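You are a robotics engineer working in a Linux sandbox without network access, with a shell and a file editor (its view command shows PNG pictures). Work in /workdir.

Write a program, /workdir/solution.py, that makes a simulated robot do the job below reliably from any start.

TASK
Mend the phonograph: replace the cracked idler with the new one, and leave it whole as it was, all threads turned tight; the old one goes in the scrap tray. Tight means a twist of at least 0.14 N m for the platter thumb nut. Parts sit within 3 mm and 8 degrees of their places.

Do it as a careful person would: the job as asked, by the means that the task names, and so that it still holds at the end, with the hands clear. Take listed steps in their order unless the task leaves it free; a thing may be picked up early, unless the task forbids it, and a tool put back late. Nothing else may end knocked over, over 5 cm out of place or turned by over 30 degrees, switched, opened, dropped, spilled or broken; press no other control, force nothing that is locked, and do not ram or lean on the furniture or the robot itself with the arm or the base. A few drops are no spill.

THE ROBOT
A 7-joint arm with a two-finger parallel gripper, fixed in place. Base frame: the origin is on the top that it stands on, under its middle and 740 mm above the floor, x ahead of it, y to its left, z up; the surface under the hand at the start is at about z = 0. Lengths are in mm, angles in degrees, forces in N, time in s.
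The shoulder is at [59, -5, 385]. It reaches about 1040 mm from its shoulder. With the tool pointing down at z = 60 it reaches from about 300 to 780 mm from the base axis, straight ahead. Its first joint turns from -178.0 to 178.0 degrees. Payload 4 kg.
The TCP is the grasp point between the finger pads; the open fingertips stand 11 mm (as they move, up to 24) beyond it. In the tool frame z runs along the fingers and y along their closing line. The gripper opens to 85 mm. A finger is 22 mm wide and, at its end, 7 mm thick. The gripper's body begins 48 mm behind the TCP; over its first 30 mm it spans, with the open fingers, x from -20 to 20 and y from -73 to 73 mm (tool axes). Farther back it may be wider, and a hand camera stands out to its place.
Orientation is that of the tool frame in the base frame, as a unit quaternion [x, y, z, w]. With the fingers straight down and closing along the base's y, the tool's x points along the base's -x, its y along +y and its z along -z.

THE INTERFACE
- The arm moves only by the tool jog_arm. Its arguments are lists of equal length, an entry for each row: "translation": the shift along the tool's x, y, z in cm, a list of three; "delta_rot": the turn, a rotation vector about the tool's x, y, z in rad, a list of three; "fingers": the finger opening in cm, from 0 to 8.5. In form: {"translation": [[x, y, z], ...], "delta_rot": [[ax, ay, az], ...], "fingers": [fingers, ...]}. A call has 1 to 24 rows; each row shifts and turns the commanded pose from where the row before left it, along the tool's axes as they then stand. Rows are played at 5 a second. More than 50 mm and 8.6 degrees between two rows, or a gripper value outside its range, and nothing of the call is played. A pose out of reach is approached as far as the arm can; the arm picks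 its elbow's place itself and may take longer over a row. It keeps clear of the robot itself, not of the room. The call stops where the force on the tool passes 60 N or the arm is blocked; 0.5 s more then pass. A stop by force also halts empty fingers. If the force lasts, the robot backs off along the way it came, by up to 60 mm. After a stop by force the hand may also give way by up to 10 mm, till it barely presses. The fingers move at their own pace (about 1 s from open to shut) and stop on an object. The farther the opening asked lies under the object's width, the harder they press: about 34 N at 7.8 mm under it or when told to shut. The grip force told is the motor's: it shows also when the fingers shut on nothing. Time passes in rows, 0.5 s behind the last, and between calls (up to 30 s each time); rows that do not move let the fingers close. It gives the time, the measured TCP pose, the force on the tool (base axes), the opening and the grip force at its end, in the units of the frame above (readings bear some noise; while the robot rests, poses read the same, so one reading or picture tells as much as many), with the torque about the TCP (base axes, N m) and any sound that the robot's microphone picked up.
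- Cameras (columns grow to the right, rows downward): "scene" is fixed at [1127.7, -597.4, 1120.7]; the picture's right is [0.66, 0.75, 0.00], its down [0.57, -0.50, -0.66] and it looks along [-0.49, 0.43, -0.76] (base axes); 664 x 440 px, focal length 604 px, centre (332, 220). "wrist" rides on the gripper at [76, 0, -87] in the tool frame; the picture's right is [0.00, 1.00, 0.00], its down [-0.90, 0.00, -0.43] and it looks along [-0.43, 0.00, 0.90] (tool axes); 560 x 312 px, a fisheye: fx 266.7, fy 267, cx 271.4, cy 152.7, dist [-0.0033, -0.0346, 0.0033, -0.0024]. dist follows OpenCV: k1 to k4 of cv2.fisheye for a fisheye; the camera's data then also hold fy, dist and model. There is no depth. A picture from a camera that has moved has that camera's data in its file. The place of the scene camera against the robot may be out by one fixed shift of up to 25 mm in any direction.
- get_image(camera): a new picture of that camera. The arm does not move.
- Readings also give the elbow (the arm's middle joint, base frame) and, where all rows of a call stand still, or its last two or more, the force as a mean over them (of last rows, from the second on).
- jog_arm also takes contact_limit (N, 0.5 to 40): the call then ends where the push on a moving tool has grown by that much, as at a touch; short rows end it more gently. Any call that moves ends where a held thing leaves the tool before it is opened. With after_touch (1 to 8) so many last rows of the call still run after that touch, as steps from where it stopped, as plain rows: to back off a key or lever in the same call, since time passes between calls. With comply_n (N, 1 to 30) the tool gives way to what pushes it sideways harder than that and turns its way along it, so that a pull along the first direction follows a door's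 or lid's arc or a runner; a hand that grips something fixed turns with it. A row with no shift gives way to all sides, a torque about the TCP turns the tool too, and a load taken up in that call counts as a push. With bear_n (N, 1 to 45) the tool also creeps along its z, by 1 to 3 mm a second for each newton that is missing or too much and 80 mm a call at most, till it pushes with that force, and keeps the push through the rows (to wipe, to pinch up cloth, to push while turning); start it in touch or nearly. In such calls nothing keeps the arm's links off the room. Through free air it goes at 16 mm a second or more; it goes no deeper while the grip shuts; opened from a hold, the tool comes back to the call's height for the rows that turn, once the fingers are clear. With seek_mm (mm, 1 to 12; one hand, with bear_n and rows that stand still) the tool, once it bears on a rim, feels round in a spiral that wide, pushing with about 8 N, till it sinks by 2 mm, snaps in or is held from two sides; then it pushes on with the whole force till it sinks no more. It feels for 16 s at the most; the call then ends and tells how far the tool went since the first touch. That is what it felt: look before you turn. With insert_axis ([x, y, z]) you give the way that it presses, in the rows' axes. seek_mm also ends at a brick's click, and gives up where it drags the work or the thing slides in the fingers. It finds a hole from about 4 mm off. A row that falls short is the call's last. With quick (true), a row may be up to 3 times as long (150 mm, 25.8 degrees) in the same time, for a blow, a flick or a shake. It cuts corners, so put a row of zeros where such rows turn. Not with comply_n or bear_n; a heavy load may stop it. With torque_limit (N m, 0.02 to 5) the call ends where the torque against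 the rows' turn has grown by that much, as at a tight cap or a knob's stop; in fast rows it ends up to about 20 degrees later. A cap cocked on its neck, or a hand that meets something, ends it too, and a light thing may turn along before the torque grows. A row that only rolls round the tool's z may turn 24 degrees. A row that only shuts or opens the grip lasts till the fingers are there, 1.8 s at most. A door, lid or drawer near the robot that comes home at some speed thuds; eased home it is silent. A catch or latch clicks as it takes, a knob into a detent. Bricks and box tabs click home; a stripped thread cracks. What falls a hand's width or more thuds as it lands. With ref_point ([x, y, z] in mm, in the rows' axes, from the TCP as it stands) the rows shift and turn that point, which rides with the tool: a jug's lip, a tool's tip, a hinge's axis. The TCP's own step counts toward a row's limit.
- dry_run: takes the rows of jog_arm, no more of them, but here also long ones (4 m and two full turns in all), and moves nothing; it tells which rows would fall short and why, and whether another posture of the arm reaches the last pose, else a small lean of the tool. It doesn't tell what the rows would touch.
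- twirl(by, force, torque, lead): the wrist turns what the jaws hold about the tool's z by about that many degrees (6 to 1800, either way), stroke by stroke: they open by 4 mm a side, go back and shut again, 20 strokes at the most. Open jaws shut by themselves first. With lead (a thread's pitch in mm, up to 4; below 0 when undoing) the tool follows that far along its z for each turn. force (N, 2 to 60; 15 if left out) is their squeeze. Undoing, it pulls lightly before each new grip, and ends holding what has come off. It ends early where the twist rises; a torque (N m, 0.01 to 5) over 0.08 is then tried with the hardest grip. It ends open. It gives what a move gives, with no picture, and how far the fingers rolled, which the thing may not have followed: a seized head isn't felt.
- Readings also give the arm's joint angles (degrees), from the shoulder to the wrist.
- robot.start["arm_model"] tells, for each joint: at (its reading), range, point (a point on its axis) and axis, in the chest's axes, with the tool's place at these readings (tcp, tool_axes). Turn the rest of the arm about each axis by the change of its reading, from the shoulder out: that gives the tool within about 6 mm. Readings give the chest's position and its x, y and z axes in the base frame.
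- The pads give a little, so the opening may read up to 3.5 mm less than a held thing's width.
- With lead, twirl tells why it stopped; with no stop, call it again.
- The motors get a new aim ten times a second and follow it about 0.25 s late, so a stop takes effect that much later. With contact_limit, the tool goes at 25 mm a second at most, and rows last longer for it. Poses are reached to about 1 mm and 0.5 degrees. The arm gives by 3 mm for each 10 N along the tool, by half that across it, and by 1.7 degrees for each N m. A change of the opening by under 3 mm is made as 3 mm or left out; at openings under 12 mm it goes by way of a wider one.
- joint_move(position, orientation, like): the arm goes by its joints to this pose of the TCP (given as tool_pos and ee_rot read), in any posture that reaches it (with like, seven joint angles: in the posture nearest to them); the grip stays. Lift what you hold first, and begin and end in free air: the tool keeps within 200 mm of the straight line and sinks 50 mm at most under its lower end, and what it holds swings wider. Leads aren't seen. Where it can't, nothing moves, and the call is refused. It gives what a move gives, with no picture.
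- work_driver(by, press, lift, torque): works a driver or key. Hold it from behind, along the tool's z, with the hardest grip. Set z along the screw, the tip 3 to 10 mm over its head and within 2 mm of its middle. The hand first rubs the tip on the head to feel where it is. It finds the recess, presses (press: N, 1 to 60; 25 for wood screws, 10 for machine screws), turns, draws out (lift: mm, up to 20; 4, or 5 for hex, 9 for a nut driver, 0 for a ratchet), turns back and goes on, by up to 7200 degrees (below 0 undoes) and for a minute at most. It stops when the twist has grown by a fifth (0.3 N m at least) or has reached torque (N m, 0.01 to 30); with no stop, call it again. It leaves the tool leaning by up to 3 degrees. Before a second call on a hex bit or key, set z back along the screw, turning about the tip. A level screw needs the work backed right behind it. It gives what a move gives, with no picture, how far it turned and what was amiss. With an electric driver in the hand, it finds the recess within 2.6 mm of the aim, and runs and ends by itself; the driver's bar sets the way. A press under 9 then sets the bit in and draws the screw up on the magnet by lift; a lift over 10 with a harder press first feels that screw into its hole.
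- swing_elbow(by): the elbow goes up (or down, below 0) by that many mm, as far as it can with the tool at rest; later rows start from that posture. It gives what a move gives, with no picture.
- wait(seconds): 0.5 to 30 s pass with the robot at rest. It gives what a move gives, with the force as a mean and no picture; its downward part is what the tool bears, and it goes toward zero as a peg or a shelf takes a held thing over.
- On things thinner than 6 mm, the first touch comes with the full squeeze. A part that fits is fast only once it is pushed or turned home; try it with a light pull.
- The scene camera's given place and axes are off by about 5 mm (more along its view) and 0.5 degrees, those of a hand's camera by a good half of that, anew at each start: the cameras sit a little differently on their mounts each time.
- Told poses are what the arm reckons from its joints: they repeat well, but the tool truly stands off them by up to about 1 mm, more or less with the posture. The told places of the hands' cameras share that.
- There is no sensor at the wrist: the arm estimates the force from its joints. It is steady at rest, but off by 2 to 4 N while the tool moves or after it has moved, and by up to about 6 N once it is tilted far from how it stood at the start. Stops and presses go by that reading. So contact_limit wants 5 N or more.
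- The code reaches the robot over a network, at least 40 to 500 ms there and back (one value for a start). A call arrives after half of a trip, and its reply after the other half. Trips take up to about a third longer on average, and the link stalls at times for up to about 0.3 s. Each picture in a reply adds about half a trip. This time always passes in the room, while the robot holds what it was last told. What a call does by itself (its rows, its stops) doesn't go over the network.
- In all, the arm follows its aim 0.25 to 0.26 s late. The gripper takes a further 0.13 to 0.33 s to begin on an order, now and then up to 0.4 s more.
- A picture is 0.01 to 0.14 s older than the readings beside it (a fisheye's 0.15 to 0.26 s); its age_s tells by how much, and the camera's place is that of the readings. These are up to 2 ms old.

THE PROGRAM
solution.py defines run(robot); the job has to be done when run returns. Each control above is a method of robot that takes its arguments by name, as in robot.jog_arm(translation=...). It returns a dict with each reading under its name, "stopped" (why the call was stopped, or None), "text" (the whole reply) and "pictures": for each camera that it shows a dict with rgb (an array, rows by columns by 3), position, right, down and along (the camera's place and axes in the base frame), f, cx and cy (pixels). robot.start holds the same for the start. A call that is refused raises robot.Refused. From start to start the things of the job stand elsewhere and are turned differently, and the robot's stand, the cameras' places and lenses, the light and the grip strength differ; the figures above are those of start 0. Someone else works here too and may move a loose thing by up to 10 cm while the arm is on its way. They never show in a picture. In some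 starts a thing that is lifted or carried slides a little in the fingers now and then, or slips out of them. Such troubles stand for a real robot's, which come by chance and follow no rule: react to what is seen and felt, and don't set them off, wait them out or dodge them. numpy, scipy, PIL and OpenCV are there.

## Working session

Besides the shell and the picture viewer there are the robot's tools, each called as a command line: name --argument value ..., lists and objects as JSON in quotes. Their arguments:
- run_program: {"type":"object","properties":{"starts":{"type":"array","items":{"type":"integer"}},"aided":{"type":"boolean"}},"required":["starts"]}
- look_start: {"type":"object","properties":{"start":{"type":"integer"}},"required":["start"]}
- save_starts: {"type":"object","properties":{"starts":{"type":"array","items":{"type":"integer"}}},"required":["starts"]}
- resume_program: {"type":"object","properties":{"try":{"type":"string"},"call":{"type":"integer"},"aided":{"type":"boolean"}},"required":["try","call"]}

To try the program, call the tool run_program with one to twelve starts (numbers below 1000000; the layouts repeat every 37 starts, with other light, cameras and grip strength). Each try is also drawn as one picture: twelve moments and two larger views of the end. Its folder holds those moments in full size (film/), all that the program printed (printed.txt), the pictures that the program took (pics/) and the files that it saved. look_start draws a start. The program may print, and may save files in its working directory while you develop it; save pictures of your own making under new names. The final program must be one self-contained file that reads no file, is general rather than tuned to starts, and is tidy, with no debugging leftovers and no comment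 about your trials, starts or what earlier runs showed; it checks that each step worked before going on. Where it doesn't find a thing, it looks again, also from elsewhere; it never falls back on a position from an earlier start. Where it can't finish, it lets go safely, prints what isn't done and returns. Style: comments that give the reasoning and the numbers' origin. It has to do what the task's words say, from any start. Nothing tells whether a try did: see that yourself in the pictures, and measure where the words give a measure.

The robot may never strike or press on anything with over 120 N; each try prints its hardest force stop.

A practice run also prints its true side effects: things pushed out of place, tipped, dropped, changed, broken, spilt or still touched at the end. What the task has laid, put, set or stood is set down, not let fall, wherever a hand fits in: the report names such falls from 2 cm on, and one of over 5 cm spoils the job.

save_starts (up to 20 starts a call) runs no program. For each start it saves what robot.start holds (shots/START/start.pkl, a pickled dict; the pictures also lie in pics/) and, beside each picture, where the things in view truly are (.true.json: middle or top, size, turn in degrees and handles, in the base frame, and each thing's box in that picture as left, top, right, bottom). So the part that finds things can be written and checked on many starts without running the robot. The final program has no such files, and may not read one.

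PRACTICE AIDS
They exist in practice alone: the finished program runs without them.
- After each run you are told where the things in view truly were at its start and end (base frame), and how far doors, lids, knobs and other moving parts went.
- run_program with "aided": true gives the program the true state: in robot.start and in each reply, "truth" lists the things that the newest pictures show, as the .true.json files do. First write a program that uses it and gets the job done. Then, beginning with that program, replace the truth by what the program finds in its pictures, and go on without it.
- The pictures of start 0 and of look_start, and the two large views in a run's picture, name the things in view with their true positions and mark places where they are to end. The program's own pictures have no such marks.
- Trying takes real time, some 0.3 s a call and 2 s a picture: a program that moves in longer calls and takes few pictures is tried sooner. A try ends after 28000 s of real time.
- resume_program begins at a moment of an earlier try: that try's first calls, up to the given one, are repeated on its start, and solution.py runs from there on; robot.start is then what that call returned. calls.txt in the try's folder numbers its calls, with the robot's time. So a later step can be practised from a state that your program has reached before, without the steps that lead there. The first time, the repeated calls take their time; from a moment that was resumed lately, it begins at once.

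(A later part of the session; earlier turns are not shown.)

```bash
cd /workdir && cat src/a_head.py src/b_arm.py src/c_view.py
```

```text
"""Replace the cracked idler of a phonograph.

The thumb nut, the platter and the idler's cap come off in turn and are parked on the table.
The cracked idler goes in the scrap tray.  The new one, the cap, the platter and the nut go on,
and the nut is turned tight.

First the hand camera is calibrated on the platter's mat and the table is mapped.  A part is
measured again just before it is taken, since someone may have moved it; one that is gone, or
has slipped out of the fingers, is searched for and set upright.  Each step checks its outcome
by sight, touch or sound, and is begun again if it has failed.

Lengths are in mm, angles in degrees and forces in N, all in the base frame, with the table at
z = 0.  A thing's place is that of its foot, the middle of its underside.  The sizes and colours
of the things were measured in pictures and by touch; the hand's are from the robot's data.
"""

from dataclasses import dataclass, field

import cv2
import numpy as np
from scipy import ndimage, optimize
from scipy.spatial.transform import Rotation as Rot

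OPEN = 85.0     # the gripper's full opening
UP = np.array([0, 0, 1.0])


class Trouble(Exception):
    """A step that did not work."""


class OutOfReach(Trouble):
    """No stance of the arm gets at a part."""

# ------------------------------------------------------------------- the arm

def unit(degrees):
    return np.array([np.cos(np.radians(degrees)), np.sin(np.radians(degrees))])


def bearing(v):
    return np.degrees(np.arctan2(v[..., 1], v[..., 0]))


def wrap(degrees):
    return (degrees + 180) % 360 - 180


def at(xy, z):
    return np.array([xy[0], xy[1], z], float)


def tool_frame(heading, pitch=0.0):
    """Fingers down, the camera on the side of `heading`.  `pitch` swings the
    fingertips to that side about the closing line, which stays level: a part
    taken at some pitch stays upright at any heading while the pitch is kept."""
    return Rot.from_euler("ZYX", [heading, -pitch, 180], degrees=True).as_matrix()


def split_frame(frame):
    """A tool frame as a heading and a lean (a level rotation vector)."""
    axis = np.cross([0, 0, -1.0], frame[:, 2])
    size = np.linalg.norm(axis)
    lean = axis * (np.arctan2(size, -frame[2, 2]) / max(size, 1e-9))
    return bearing(Rot.from_rotvec(-lean).apply(frame[:, 0])), lean


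def tip_reach(opening):
    """How far the fingertips stand beyond the TCP, measured by touching the table."""
    return float(np.interp(opening, [0, 16, 28, 44, 60, 85], [24.2, 24.4, 23.7, 21.9, 18.9, 11]))


class Arm:
    """Moves in the base frame.  Rows add to the commanded pose, not to the measured
    one (which scatters round it by 0.3 mm), so the commanded pose is kept here."""

    def __init__(self, robot):
        self.robot = robot
        self.reply = robot.start
        self.fingers = OPEN
        self.snaps = 0      # how many the microphone has heard
        model = robot.start["arm_model"]
        joints = np.array(model["point"])
        self.shoulder = at(joints[0], joints[1][2]) + robot.start["chest position"]
        self.hand_length = np.linalg.norm(joints[5] - model["tcp"])
        upper, fore = np.linalg.norm(joints[3] - joints[1]), np.linalg.norm(joints[5] - joints[3])
        # Shoulder-to-wrist spans with the elbow 22 degrees from straight and 2 from folded.
        bends = np.radians([model["range"][3][1] - 2, 22])
        self.spans = np.sqrt(upper ** 2 + fore ** 2 + 2 * upper * fore * np.cos(bends))
        self.resync()

    pos = property(lambda self: np.array(self.reply["tool_pos"], float))
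    frame = property(lambda self: Rot.from_quat(self.reply["ee_rot"]).as_matrix())
    force = property(lambda self: np.array(self.reply["wrist_force"], float))
    twist = property(lambda self: self.reply["moment"][2])
    width = property(lambda self: self.reply["grip_width"])

    def resync(self):
        self.aim, self.aim_frame = self.pos, self.frame

    def outward(self, xy):
        return bearing(xy[..., :2] - self.shoulder[:2])

    def wrist_roll(self):
        """The heading counted from outward, on the same turn as the last joint."""
        last_joint = self.reply["joint angles"][6]
        roll = split_frame(self.aim_frame)[0] - self.outward(self.aim)
        return last_joint + wrap(roll - last_joint)

    def reaches(self, point, heading, pitch):
        wrist = point - self.hand_length * tool_frame(heading, pitch)[:, 2]
        return self.spans[0] <= np.linalg.norm(wrist - self.shoulder) <= self.spans[1]

    def twisted(self):
        """The plain posture has the elbow up, and joints 3 and 5 within 85 degrees at any
        roll of the hand.  The arm may start in another one, or get there through the
        straight wrist that it has close to its base; it then runs into joint limits."""
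        joints = self.reply["joint angles"]
        return max(abs(joints[2]), abs(joints[4])) > 95

    def unfold(self, point):
        """Go by the joints to a point high over the table, into the plain posture.  The
        robot does not find that for every pose, so several rolls are tried."""
        azimuth = self.outward(point)
        for roll in (-90, 0, 90, -45, 45):
            try:
                self.reply = self.robot.joint_move(
                    position=point.tolist(), like=[azimuth, 25, 0, 95, 0, 60, roll],
                    orientation=Rot.from_matrix(tool_frame(azimuth + roll)).as_quat().tolist())
            except self.robot.Refused:
                continue
            self.resync()
            if not self.twisted() and not self.reply["stopped"]:
                return
        raise Trouble("the arm does not get into its plain posture")

    def follow(self, points, heading=None, pitch=0.0, step=40.0, rest=0, **options):
        """Go along a polyline in rows of `step` mm while turning evenly to heading and pitch
        (no heading: keep the frame), then stand for `rest` rows.  Returns False where the
        robot cut the move short."""
        points = np.vstack([self.aim, points])
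        along = np.r_[0, np.cumsum(np.linalg.norm(np.diff(points, axis=0), axis=1))]
        first, lean = split_frame(self.aim_frame)
        turn, swing = 0.0, np.zeros(3)
        if heading is not None:
            # The last joint has +-175 degrees about "camera outward": turn the way
            # that keeps it in there, which is not always the shorter one.
            azimuth = self.outward(points[-1])
            turn = (wrap(heading - azimuth) - self.wrist_roll()
                    + wrap(azimuth - self.outward(points[0])))
            swing = split_frame(tool_frame(heading, pitch))[1] - lean
        # A row may turn 8.6 degrees at most.
        angle = abs(turn) + np.degrees(np.linalg.norm(swing))
        count = int(max(1, np.ceil(along[-1] / step), np.ceil(angle / 8)))
        shares = np.r_[np.linspace(0, 1, count + 1), np.ones(rest)]
        path = np.array([np.interp(shares * along[-1], along, c) for c in points.T]).T
        frames = [Rot.from_rotvec(lean + s * swing).as_matrix() @ tool_frame(first + s * turn)
                  for s in shares]
        for begin in range(0, len(shares) - 1, 24):
            rows = range(begin, min(begin + 24, len(shares) - 1))
            self.reply = self.robot.jog_arm(
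                translation=[(frames[i].T @ (path[i + 1] - path[i]) / 10).tolist() for i in rows],
                delta_rot=[Rot.from_matrix(frames[i].T @ frames[i + 1]).as_rotvec().tolist()
                           for i in rows],
                fingers=[self.fingers / 10] * len(rows), **options)
            self.snaps += "heard: snap" in self.reply["text"]
            if self.reply["stopped"] or "out of reach" in self.reply["text"]:
                self.resync()
                return False
        self.aim, self.aim_frame = path[-1], frames[-1]
        return True

    def move(self, points, heading=None, pitch=0.0, **options):
        """A move through free air.  There the measured pose tells of the commanded
        one, so part of the gap is booked against the command: this wears off the
        error that each resync brings in."""
        if not self.follow(points, heading, pitch, **options):
            raise Trouble(f"a move fell short: {self.reply['stopped'] or 'out of reach'}")
        self.aim = self.aim + 0.4 * (self.pos - self.aim)
        gap = Rot.from_matrix(self.frame @ self.aim_frame.T).as_rotvec()
        self.aim_frame = Rot.from_rotvec(0.4 * gap).as_matrix() @ self.aim_frame

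    def set_fingers(self, opening):
        self.fingers = opening
        self.follow(self.aim, rest=1)

    def roll_to(self, roll, step=20.0):
        """Turn the upright hand on the spot; such rows may turn up to 24 degrees."""
        turn = np.radians(self.wrist_roll() - roll)
        count = int(abs(turn) / np.radians(step)) + 1
        for rows in np.array_split(range(count), count // 25 + 1):
            self.reply = self.robot.jog_arm(
                translation=[[0, 0, 0]] * len(rows), delta_rot=[[0, 0, turn / count]] * len(rows),
                fingers=[self.fingers / 10] * len(rows))
            if self.reply["stopped"]:
                self.resync()
                raise Trouble(f"a turn fell short: {self.reply['stopped']}")
        self.aim_frame = self.aim_frame @ Rot.from_euler("z", turn).as_matrix()


# ------------------------------------------------------------------ pictures

class View:
    """A picture and its camera.  `mount` corrects the told pose by a shift (mm) and a
    turn (rad) in the camera's own axes, `gains` take out the colour cast, and `hand`
    (TCP, tool frame, opening) tells what the fingers hide."""

    def __init__(self, picture, mount=np.zeros(6), gains=np.ones(3), hand=None):
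        self.lens, self.gains, self.hand = picture, gains, hand
        self.told_position = np.array(picture["position"], float)
        self.told_axes = np.array([picture[k] for k in ("right", "down", "along")], float)
        self.rgb = np.asarray(picture["rgb"], np.float32)
        self.set_mount(mount)

    def set_mount(self, mount):
        self.position = self.told_position + mount[:3] @ self.told_axes
        self.axes = Rot.from_rotvec(mount[3:]).as_matrix() @ self.told_axes

    def behind_fingers(self, points):
        """Whether a line of sight meets the palm, a finger (11 mm either side of the
        tool's middle) or the links that slope back from it.  The margins are 3 mm."""
        tcp, frame, opening = self.hand
        eye, rays = (self.position - tcp) @ frame, (points - self.position) @ frame
        hidden = np.zeros(points.shape[:-1], bool)
        for x in (11, 4, -4, -11):
            share = (x - eye[0]) / np.minimum(rays[..., 0], -1e-6)
            aside = np.abs(eye[1] + share * rays[..., 1]) - opening / 2
            z = eye[2] + share * rays[..., 2]
            finger = (aside > -3) & (z < tip_reach(opening) + 3 - 1.2 * np.maximum(aside - 12, 0))
            hidden |= (share < 1) & (finger | (z < -35))
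        return hidden

    def colours(self, points):
        """RGB at a 2-D array of base-frame points; NaN where they are out of sight."""
        lens = self.lens
        q = (points - self.position) @ self.axes.T
        off_axis = np.hypot(q[..., 0], q[..., 1]) + 1e-9
        angle = np.arctan2(off_axis, q[..., 2])
        if "dist" in lens:
            scale = angle * np.polyval([*lens["dist"][::-1], 1], angle ** 2) / off_axis
        else:
            scale = 1 / np.maximum(q[..., 2], 1e-6)
        # The told centre counts from a pixel's corner, the array from its middle.
        u = lens["f"] * scale * q[..., 0] + lens["cx"] - 0.5
        v = lens.get("fy", lens["f"]) * scale * q[..., 1] + lens["cy"] - 0.5
        rows, columns = self.rgb.shape[:2]
        # The fisheye's image circle ends 63 degrees off its axis.
        seen = (angle < np.radians(61)) & (u > 1) & (u < columns - 2) & (v > 1) & (v < rows - 2)
        if self.hand:
            seen &= ~self.behind_fingers(points)
        rgb = cv2.remap(self.rgb, u.astype(np.float32), v.astype(np.float32), cv2.INTER_CUBIC)
        # Glare has lost the colour cast, so the gains fade out there.  A few grey levels
        # are added so that grain in the dark does not pass for colour.
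        gains = 1 + (self.gains - 1) * (1 - glare(rgb)[..., None])
        return np.where(seen[..., None], np.maximum(rgb, 0) * gains + 5, np.nan)


# Colours are told by logarithms of ratios, which do not change with the light's strength.

def lightness(rgb):
    return np.log(rgb.mean(-1))


def darkness(rgb):
    return -lightness(rgb)


def warmth(rgb):
    """With the platter's mat taken as grey: table -0.3 to -0.5, steel and the black
    hand -0.15 to 0, the deck's plate 0.1, brass and the tray over 0.5."""
    return np.log(rgb[..., 0] / rgb[..., 2])


def redness(rgb):
    return np.log(rgb[..., 0] / rgb[..., 1])


def yellowness(rgb):
    """Over 0.3 for the tray, also where it glares; under 0.15 for wood and the plate."""
    return np.log(rgb[..., 1] ** 2 / (rgb[..., 0] * rgb[..., 2]))


def goldness(rgb):
    return warmth(rgb) + yellowness(rgb)


def blueness(rgb):
    """The blue light alone: in it steel outshines the cream plate even where both glare."""
    return np.log(rgb[..., 2])


def glare(rgb):
    return ramp(np.minimum(rgb[..., 0], rgb[..., 1]), 225, 250)


def ramp(values, low, high):
    return np.clip((values - low) / (high - low), 0, 1)


def grid(centre, half, step, z):
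    """Points of a level square round `centre`; the first index runs along x."""
    ticks = np.arange(-half, half + step / 2, step)
    x, y = np.meshgrid(centre[0] + ticks, centre[1] + ticks, indexing="ij")
    return np.stack([x, y, np.full_like(x, z, float)], -1)


def ring_mean(values, inner, outer, step):
    """The mean over a ring round each cell; NaN where under 60 % of it is in view."""
    reach = np.arange(-int(outer / step), int(outer / step) + 1) * step
    radius = np.hypot(*np.meshgrid(reach, reach))
    ring = ((radius >= inner) & (radius <= outer)).astype(np.float32)
    total, share = (cv2.filter2D(v.astype(np.float32), -1, ring / ring.sum(),
                                 borderType=cv2.BORDER_CONSTANT)
                    for v in (np.nan_to_num(values), np.isfinite(values)))
    return np.where(share > 0.6, total / np.maximum(share, 0.6), np.nan)


def overlay(views, feature, points, hides=lambda eye, points: False):
    """A feature's mean over the views that show a point, two at least.  What lies at the
    points' height stays sharp in it, and all else is blurred."""
    values = np.array([np.where(hides(view.position, points), np.nan, feature(view.colours(points)))
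                       for view in views])
    count = np.isfinite(values).sum(0)
    return np.where(count > 1, np.nansum(values, 0) / np.maximum(count, 1), np.nan)


@dataclass(frozen=True)
class Mark:
    """What shows a small part on any ground: at `height` over its foot, `feature` falls
    from radius `inner` to `outer` all round.  `contrast` lies between the least fall on
    the part and the greatest on other things; `plain` asks for an even top as well."""
    feature: object
    height: float
    inner: float
    outer: float
    contrast: float
    plain: float = 0.0

    def scores(self, views, feet, step, hides):
        """Over 1 where the part stands.  Two of 16 directions may be hidden."""
        mean = overlay(views, self.feature, feet + self.height * UP, hides)
        mean = cv2.GaussianBlur(mean, (3, 3), 0.6)
        inside, outside = (
            np.array([ndimage.shift(mean, radius / step * unit(angle), order=1, cval=np.nan)
                      for angle in np.arange(0, 360, 22.5)])
            for radius in (self.inner, self.outer))
        fall = np.sort(np.nan_to_num(inside - outside), axis=0)[2]
        return np.nan_to_num(fall / (self.contrast + self.plain * inside.std(0)))


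@dataclass(frozen=True)
class Rim:
    """A level circle on a part, across which `feature` falls going outward.  It shows
    between the angles `arc`, counted either way from the side that faces the camera."""
    radius: float
    height: float
    feature: object
    arc: tuple = (0, 180)

    def edges(self, view, foot, window, axis=UP):
        """Outward normals, and how far along each the steepest fall lies (NaN: none)."""
        angles = np.arange(-178, 180, 4)
        angles = angles[(abs(angles) >= self.arc[0]) & (abs(angles) <= self.arc[1])]
        normals = unit(angles + bearing(view.position - foot)).T
        normals = Rot.align_vectors([axis], [UP])[0].apply(np.c_[normals, np.zeros(len(angles))])
        offsets, step = np.linspace(-window, window, 41, retstep=True)
        points = foot + self.height * axis + normals[:, None] * (self.radius + offsets)[:, None]
        profile = self.feature(view.colours(points))
        seen = np.isfinite(profile).all(1)
        if not seen.any():
            return normals[seen], np.zeros(0)
        fall = -ndimage.gaussian_filter1d(profile[seen], max(1, 0.5 / step), order=1,
                                          mode="nearest")
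        # A parabola through three samples places the peak; under 0.03 per mm it is grain.
        peak = fall.argmax(1)
        inner = np.clip(peak, 1, 39)
        before, top, after = (fall[np.arange(len(fall)), inner + k] for k in (-1, 0, 1))
        found = offsets[inner] + step * (before - after) / (2 * (before - 2 * top + after) - 1e-9)
        return normals[seen], np.where((peak == inner) & (top > 0.03 * step), found, np.nan)


def fit_rims(view, rims, foot):
    """The place of a part, refined on its rims, and the share of them that it explains
    to within 0.5 mm, which is about a pixel from the hover."""
    foot = np.array(foot, float)
    for window in (max(4.0, rims[0].radius / 7), 3.0, 2.0):
        normals, offsets = map(np.concatenate, zip(*(r.edges(view, foot, window) for r in rims)))
        found = np.isfinite(offsets)
        if found.sum() < 20:
            return foot, 0.0
        # Blur moves an edge the same way all round, so a common growth is fitted too.
        model = np.c_[normals[found, :2], np.ones(found.sum())]
        fit = optimize.least_squares(lambda x: np.r_[model @ x - offsets[found], x[2]],
                                     np.zeros(3), loss="cauchy", f_scale=window / 8)
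        foot[:2] += fit.x[:2]
    return foot, np.sum(np.abs(fit.fun[:-1]) < 0.5) / len(offsets)


def fit_circle(eyes, rays, radius, middle, axis, scale):
    """The circle of that radius which these lines of sight graze: its middle, its axis,
    and the spokes from the middle to where the lines meet its plane."""
    def spokes(x):
        normal = np.r_[x[3:], 1]
        return eyes + rays * ((x[:3] - eyes) @ normal / (rays @ normal))[:, None] - x[:3]

    x = optimize.least_squares(lambda x: np.r_[np.linalg.norm(spokes(x), axis=1) - radius, x[3:]],
                               np.r_[middle, axis[:2] / axis[2]], loss="cauchy", f_scale=scale,
                               x_scale=[1, 1, 1, 0.02, 0.02]).x
    return x[:3], np.r_[x[3:], 1] / np.linalg.norm(np.r_[x[3:], 1]), spokes(x)
```

```bash
cd /workdir && cat src/d_find.py
```

```text
# ----------------------------------------------------------------- the things
# Each spot_* function scores a level view for its thing: about 1 where the thing
# stands alone, under 0.5 elsewhere.  The radii are those of the things, with a gap
# where a slanting view shows their sides.

def off_table(rgb):
    return ramp(warmth(rgb), -0.28, -0.16)


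def brass(rgb):
    return ramp(warmth(rgb), 0.15, 0.4)


def yellow(rgb):
    return ramp(yellowness(rgb), 0.17, 0.25) * ramp(warmth(rgb), 0.1, 0.2)


def brown(rgb):
    return ramp(redness(rgb), 0.06, 0.16) * (1 - yellow(rgb))


def spot_deck(rgb, step):
    """The platter's mat, an evenly dark disc on the cream plate, with the deck's red
    case round it; the robot's dark foot has no red near."""
    light = lightness(rgb)
    mat = ring_mean(light, 45, 72, step)
    spread = np.sqrt(np.maximum(ring_mean(light ** 2, 45, 72, step) - mat ** 2, 0))
    red = ring_mean(ramp(redness(rgb), 0.3, 0.5), 90, 190, step)
    return ((ring_mean(light, 86, 100, step) - mat - 1.5 * spread) / 0.7
            + 0.5 * ramp(np.nan_to_num(red), 0, 0.02) - 0.25)


def spot_platter(rgb, step):
    return ring_mean(off_table(rgb), 40, 83, step) - ring_mean(off_table(rgb), 88, 108, step)


def spot_nut(rgb, step):
    return ring_mean(brass(rgb), 0, 11, step) - 1.5 * ring_mean(brass(rgb), 24, 32, step)


def spot_collar(rgb, step):
    """The brass ring at the spindle's foot; the spindle hides a quarter of it."""
    return 1.2 * ring_mean(brass(rgb), 6, 10, step) - 1.5 * ring_mean(brass(rgb), 15, 20, step)


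def spot_cap(rgb, step):
    return (ring_mean(off_table(rgb) - brass(rgb), 0, 6, step)
            - 1.5 * ring_mean(off_table(rgb), 15, 22, step))


def spot_new_idler(rgb, step):
    """Black and steel but for its bush, with a tyre darker than the table round it."""
    island = (ring_mean(off_table(rgb) - brass(rgb), 9, 19, step)
              - ring_mean(off_table(rgb), 32, 40, step))
    tyre = ring_mean(lightness(rgb), 30, 38, step) - ring_mean(lightness(rgb), 17, 23, step)
    return 0.65 * island + 0.35 * ramp(tyre, 0.1, 0.35)


def spot_old_idler(rgb, step):
    return ring_mean(brown(rgb), 10, 17, step) - ring_mean(brown(rgb), 28, 36, step)


def spot_tray(rgb, step):
    """A yellow 120 x 100 rectangle at any turn, whose floor may glare nearly white.  Cells
    out of sight or behind the cracked idler count for nothing, so the edges that do show
    fix its place."""
    tray = np.maximum(yellow(rgb), glare(rgb))
    votes = np.nan_to_num(tray - (1 - tray) * (1 - brown(rgb))).astype(np.float32)
    cells = grid((0, 0), 80, step, 0)[..., :2]
    shapes = [ramp(abs(cells @ unit(yaw)), 62, 58) * ramp(abs(cells @ unit(yaw + 90)), 52, 48)
              for yaw in range(0, 180, 10)]
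    covered = np.max([cv2.filter2D(votes, -1, s / s.sum()) for s in shapes], axis=0)
    return 1.1 * covered - 2 * ring_mean(np.nan_to_num(tray), 90, 105, step)


def sheen(rgb):
    """Sets bare steel off from the table whether it mirrors the sky or the hand."""
    return warmth(rgb) + 0.5 * lightness(rgb)


@dataclass(frozen=True)
class Thing:
    """Sizes in mm, measured in pictures and by touch.  Heights count from its foot."""
    name: str
    radius: float
    height: float
    spot: object
    level: float           # the height at which `spot` looks
    rims: tuple = ()
    mark: Mark = None
    width: float = 0.0     # where the fingers take it
    tips: float = 2.3      # how high the fingertips then stay


MAT = Rim(79.5, 32, darkness, (0, 120))
DECK = Thing("deck", 175, 130, spot_deck, 95, (Rim(MAT.radius, 95, darkness, MAT.arc),))
COLLAR = Thing("collar", 11.5, 5, spot_collar, 5, (Rim(11.5, 5, goldness, (0, 130)),))
TRAY = Thing("scrap tray", 80, 22, spot_tray, 17)
PLATTER = Thing("platter", 85, 48, spot_platter, 32, (MAT,), width=38, tips=34.5)
NUT = Thing("thumb nut", 14, 17, spot_nut, 14,
            (Rim(12.7, 14.8, warmth, (100, 180)), Rim(13.3, 0.5, warmth, (0, 80))),
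            Mark(goldness, 13, 9, 16.5, 0.27), width=28)
CAP = Thing("cap", 8, 11, spot_cap, 10, (Rim(8, 10.3, sheen),),
            Mark(blueness, 10.3, 5, 11, 0.03, plain=3), width=16)
# The idlers' rims and marks lie between face and tyre; their bushes stand 2.5 mm higher.
NEW_IDLER = Thing("new idler", 22, 12, spot_new_idler, 9, (Rim(16.3, 9.4, lightness),),
                  Mark(lightness, 10, 12, 19, 0.25), width=44)
OLD_IDLER = Thing("cracked idler", 22, 12, spot_old_idler, 9, (Rim(16, 10, warmth),),
                  Mark(warmth, 9, 12, 19, 0.2), width=44)

TRAY_FLOOR = 4.0
# The height of each part's foot in the whole phonograph.
SEAT = {DECK: 0.0, COLLAR: 58.0, PLATTER: 63.0, NUT: 111.0,
        OLD_IDLER: 63.0, NEW_IDLER: 63.0, CAP: 75.0}
ON_STUD = (OLD_IDLER, NEW_IDLER, CAP)
# How much higher it stands when it is set on top of its pin.
ON_TOP = {PLATTER: 55.5, NUT: 11.0, OLD_IDLER: 19.5, NEW_IDLER: 19.5, CAP: 8.0}


def spot(view, thing, near, within, allowed=None):
    """The best score for a thing within that distance of `near`, and its foot there."""
    step = float(np.clip(min(thing.radius / 12, within / 60), 1.5, 4))
    points = grid(near, within + thing.radius + 25, step, near[2] + thing.level)
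    score = np.nan_to_num(thing.spot(view.colours(points), step))
    score *= np.linalg.norm(points[..., :2] - near[:2], axis=-1) <= within
    if allowed:
        score *= allowed(points)
    score = ndimage.gaussian_filter(np.maximum(score, 0), 0.7)
    best = np.unravel_index(score.argmax(), score.shape)
    return score[best], at(points[best], near[2])


def mat_colour(views, spindle):
    """The mat is grey, so it tells the camera's colour cast and the light's strength."""
    points = grid(spindle, 70, 4, SEAT[PLATTER] + MAT.height)
    radius = np.linalg.norm(points[..., :2] - spindle[:2], axis=-1)
    ring = (radius > 45) & (radius < 70)
    return np.nanmedian([view.colours(points)[ring] for view in views], axis=(0, 1))


def fallen_platter(views, near, mat_light):
    """The foot and axis of the platter however it lies, or None: a circle is fitted to
    the lines of sight that graze the mat, which is the largest patch of dark grey."""
    points, eyes, rays = grid(near, 260, 2, 70), [np.zeros((0, 3))], [np.zeros((0, 3))]
    for view in views:
        rgb = cv2.GaussianBlur(view.colours(points), (3, 3), 0)
        grey = (abs(warmth(rgb)) < 0.17) & (abs(redness(rgb)) < 0.12)
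        dark = lightness(rgb) < mat_light + 0.4
        patches, count = ndimage.label(ndimage.binary_opening(grey & dark, np.ones((7, 7))))
        if count:
            mat = patches == 1 + np.bincount(patches.ravel())[1:].argmax()
            outline = cv2.convexHull(cv2.findNonZero(np.uint8(mat)))
            hull = cv2.fillConvexPoly(np.uint8(mat), outline, 1)
            in_sight = ndimage.minimum_filter(np.isfinite(rgb[..., 0]), 13, mode="constant")
            rays.append(points[mat & in_sight & ~ndimage.binary_erosion(hull)] - view.position)
            eyes.append(np.tile(view.position, (len(rays[-1]), 1)))
    eyes, rays = np.concatenate(eyes), np.concatenate(rays)
    if len(rays) < 200:
        return None
    middle, axis = np.median(eyes + rays, axis=0), UP
    for scale in (20, 5, 1.5):
        middle, axis, spokes = fit_circle(eyes, rays, MAT.radius, middle, axis, scale)
    # Most of the outline has to fit, and two thirds of the circle have to be seen.
    fitting = spokes[abs(np.linalg.norm(spokes, axis=1) - MAT.radius) < 3]
    sectors = np.unique(np.degrees(np.arctan2(fitting[:, 1], fitting[:, 0])) // 15)
    log("fallen platter", middle, axis, len(fitting) / len(rays), len(sectors))  # DEV
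    if len(fitting) < 0.6 * len(rays) or len(sectors) < 16 or not 20 < middle[2] < 180:
        return None
    return middle - MAT.height * axis, axis


def idler_on_edge(views, room, near, mat_light):
    """The foot of the new idler if it stands on its tyre or leans steeply, or None.  It is
    then a patch blacker than the mat that scores 0.27 at least, as does the platter's hub."""
    def black(rgb):
        return ramp(mat_light - lightness(rgb), 0.2, 0.6) * (redness(rgb) < 0.2)

    points = grid(near, 350, 2.5, 20)
    patch = overlay(views, black, points, room.hides)
    score = np.nan_to_num(ring_mean(patch, 0, 23, 2.5) - 2 * ring_mean(patch, 30, 40, 2.5))
    by_hub = room.highest(room.heights(), 25) == PLATTER.height
    score *= room.sample(room.top & (room.leeway > 10) & ~by_hub, points)
    return at(points.reshape(-1, 3)[score.argmax()], 0) if score.max() > 0.2 else None


def idler_pose(views, part, foot):
    """The foot and axis of an idler seen near `foot`, from its rim in several views."""
    rim, axis = part.rims[0], UP
    for window in (7, 4, 2.5, 2):
        eyes, rays, middle = [], [], foot + rim.height * axis
        for view in views:
            normals, offsets = rim.edges(view, foot, window, axis)
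            edge = middle + normals * (rim.radius + offsets)[:, None]
            rays.extend(edge[np.isfinite(offsets)] - view.position)
            eyes.extend([view.position] * (len(rays) - len(eyes)))
        if len(rays) < 60:
            break
        middle, axis, _ = fit_circle(np.array(eyes), np.array(rays), rim.radius,
                                     middle, axis, window / 4)
        foot = middle - rim.height * axis
    return foot, axis


def upside_down(views, part, foot):
    """Turned over, the idler stands on its bush, with its face 2.5 mm higher.  The nut
    and the cap show their 5 mm holes, 0.65 darker at least; their tops vary by 0.1."""
    if part is NEW_IDLER:
        log("idler height", *idler_pose(views, part, foot))  # DEV
        return idler_pose(views, part, foot)[0][2] > foot[2] + 1.2
    points = grid(foot, 12, 0.5, foot[2] + part.height)
    light = overlay(views, lightness, points)
    depth = np.nan_to_num(ring_mean(light, 4.5, 6, 0.5) - ring_mean(light, 0, 2, 0.5))
    middle = np.linalg.norm(points[..., :2] - foot[:2], axis=-1) < part.radius / 4
    log("hole", depth[middle].max())  # DEV
    return depth[middle].max() > 0.35


def calibrate(views, spindle):
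    """Fit the hand camera's mount to the mat's edge as seen from several heights and
    sides.  Returns the mount, the spindle's place and the share of the edge that fits."""
    level = SEAT[PLATTER] + MAT.height
    # How far off the mount may be (mm, rad), the place (free) and the mat's radius.
    spread = np.r_[4, 4, 8, 0.008, 0.008, 0.008, 1e3, 1e3, 0.5]
    start = values = np.r_[np.zeros(6), spindle[:2], MAT.radius]
    for window in (14, 5, 2.5):
        foot, rays, looked = at(values[6:8], SEAT[PLATTER]), [], 0
        for view in views:
            view.set_mount(values[:6])
            normals, offsets = MAT.edges(view, foot, window)
            edge = at(foot, level) + normals * (MAT.radius + offsets)[:, None]
            rays.append((edge[np.isfinite(offsets)] - view.position) @ view.axes.T)
            looked += len(offsets)

        def misfit(x):
            gaps = []
            for view, own in zip(views, rays):
                view.set_mount(x[:6])
                ways = own @ view.axes
                edge = view.position + ways * (level - view.position[2]) / ways[:, 2:]
                gaps.append(np.linalg.norm(edge[:, :2] - x[6:8], axis=1) - x[8])
            return np.concatenate([(x - start) / spread, *gaps])

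        fit = optimize.least_squares(misfit, values, loss="soft_l1", f_scale=0.3,
                                     x_scale=np.minimum(spread, 4))
        values = fit.x
    return values[:6], values[6:8], np.sum(np.abs(fit.fun[9:]) < 1) / max(looked, 1)


class Room:
    """A height map of the table: bare top, low things, the deck, and all the rest,
    which counts as tall: the leaflet, the robot's stand, and what lies off the table."""

    STEP, LOW, PLATE, TALL = 5.0, 22.0, 58.0, 300.0
    # The deck as boxes in mm from the spindle, x towards the tonearm (middle, half sizes,
    # top): its case, the motor's shaft with the idler's stud, the spindle, the tonearm.
    BOXES = (((30, 0), (138, 106), PLATE), ((-40, -35), (12, 20), 83),
             ((0, 0), (6, 6), 119), ((130, 0), (12, 86), 122))

    def __init__(self, views, places, scene):
        self.places = places
        self.points = grid((400, 0), 900, self.STEP, 0)
        # One clear sight of the top is enough: in other views something may hide it.
        bare = np.any([cv2.blur((warmth(v.colours(self.points)) < -0.22) * 1.0, (3, 3)) > 0.6
                       for v in views], axis=0)

        def misfit(yaw):
            """The deck is turned the way that leaves bare top round it and none within it."""
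            outside = self.beyond(self.BOXES[0], yaw)
            return 2 * bare[outside < 0].mean() - bare[(outside > 15) & (outside < 40)].mean()

        self.yaw = min(range(0, 360, 2), key=misfit)
        outside = self.beyond(self.BOXES[0], self.yaw)
        # Seen from aside, the deck hides up to 45 mm of the top round it.
        rest = ~bare & (outside > 45)
        if TRAY in places:
            rest &= self.distance(places[TRAY]) > TRAY.radius + 5
        # No loose part but the tray is 65 mm (13 cells) across.
        tall = ndimage.minimum_filter(rest, 13, mode="nearest")
        tall = ndimage.binary_dilation(tall, np.ones((3, 3)), 10, rest)
        self.deck = np.max([b[2] * (self.beyond(b, self.yaw) < 0) for b in self.BOXES], axis=0)
        self.fixed = np.select([self.deck > 0, tall, ~bare], [self.deck, self.TALL, self.LOW], 0.0)
        # Where things are looked for: the top round the deck, but for the robot's dark foot.
        self.top = ((outside > 0) & ~ndimage.minimum_filter(tall, 5)
                    & (self.distance(np.zeros(2)) > 250))
        self.leeway = self.clearance(tall)
        # No wall stands on the side from which the scene camera overlooks the table.
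        sights = (self.points + s * (scene.position - self.points) for s in np.linspace(0, 1, 50))
        self.open_air = tall & ~np.any([self.sample(self.leeway > 20, p) for p in sights], axis=0)

    def beyond(self, box, yaw):
        """How far each cell lies outside one of the deck's boxes."""
        offsets = (self.points[..., :2] - self.places[DECK][:2]) @ np.c_[unit(yaw), unit(yaw + 90)]
        return np.max(np.abs(offsets - box[0]) - box[1], axis=-1)

    def distance(self, place):
        return np.linalg.norm(self.points[..., :2] - place[:2], axis=-1)

    def clearance(self, blocked):
        """How far each cell lies from the nearest blocked one."""
        return ndimage.distance_transform_edt(~blocked) * self.STEP

    def sample(self, values, points):
        cells = np.rint((points[..., :2] - self.points[0, 0, :2]) / self.STEP).astype(int)
        cells = np.clip(cells, 0, len(values) - 1)
        return values[cells[..., 0], cells[..., 1]]

    def on_table(self, points):
        return self.sample(self.top, points)

    def hides(self, eye, points):
        """Whether the deck's case or its tonearm stands in a line of sight."""
        hidden = np.zeros(points.shape[:-1], bool)
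        for z in (self.PLATE - 1, 105, 120):
            share = (z - points[..., 2:]) / (eye[2] - points[..., 2:])
            passing = points + (eye - points) * share
            hidden |= (points[..., 2] < z) & (self.sample(self.deck, passing) >= z)
        return hidden

    def heights(self, without=None):
        """The map with the loose things at their present places, one of them left out."""
        heights = self.fixed.copy()
        if without in self.places:
            own = self.distance(self.places[without]) < without.radius + 12
            heights[own & (heights <= self.LOW)] = 0
        for thing, foot in self.places.items():
            if thing not in (without, DECK):
                distance = self.distance(foot)
                # The platter is lower round its hub, the tray within its walls.
                tops = np.select([(thing is PLATTER) & (distance > PLATTER.width / 2 + 3),
                                  (thing is TRAY) & (distance < 48)],
                                 [MAT.height, TRAY_FLOOR], thing.height)
                heights = np.maximum(heights, (foot[2] + tops) * (distance < thing.radius))
        return heights

    def highest(self, heights, radius):
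        """For each cell, the highest thing on the table within that distance."""
        cells = 2 * int(radius / self.STEP + 0.5) + 1
        return cv2.dilate(np.where(heights < self.TALL, heights, 0),
                          cv2.getStructuringElement(cv2.MORPH_ELLIPSE, (cells, cells)))
```

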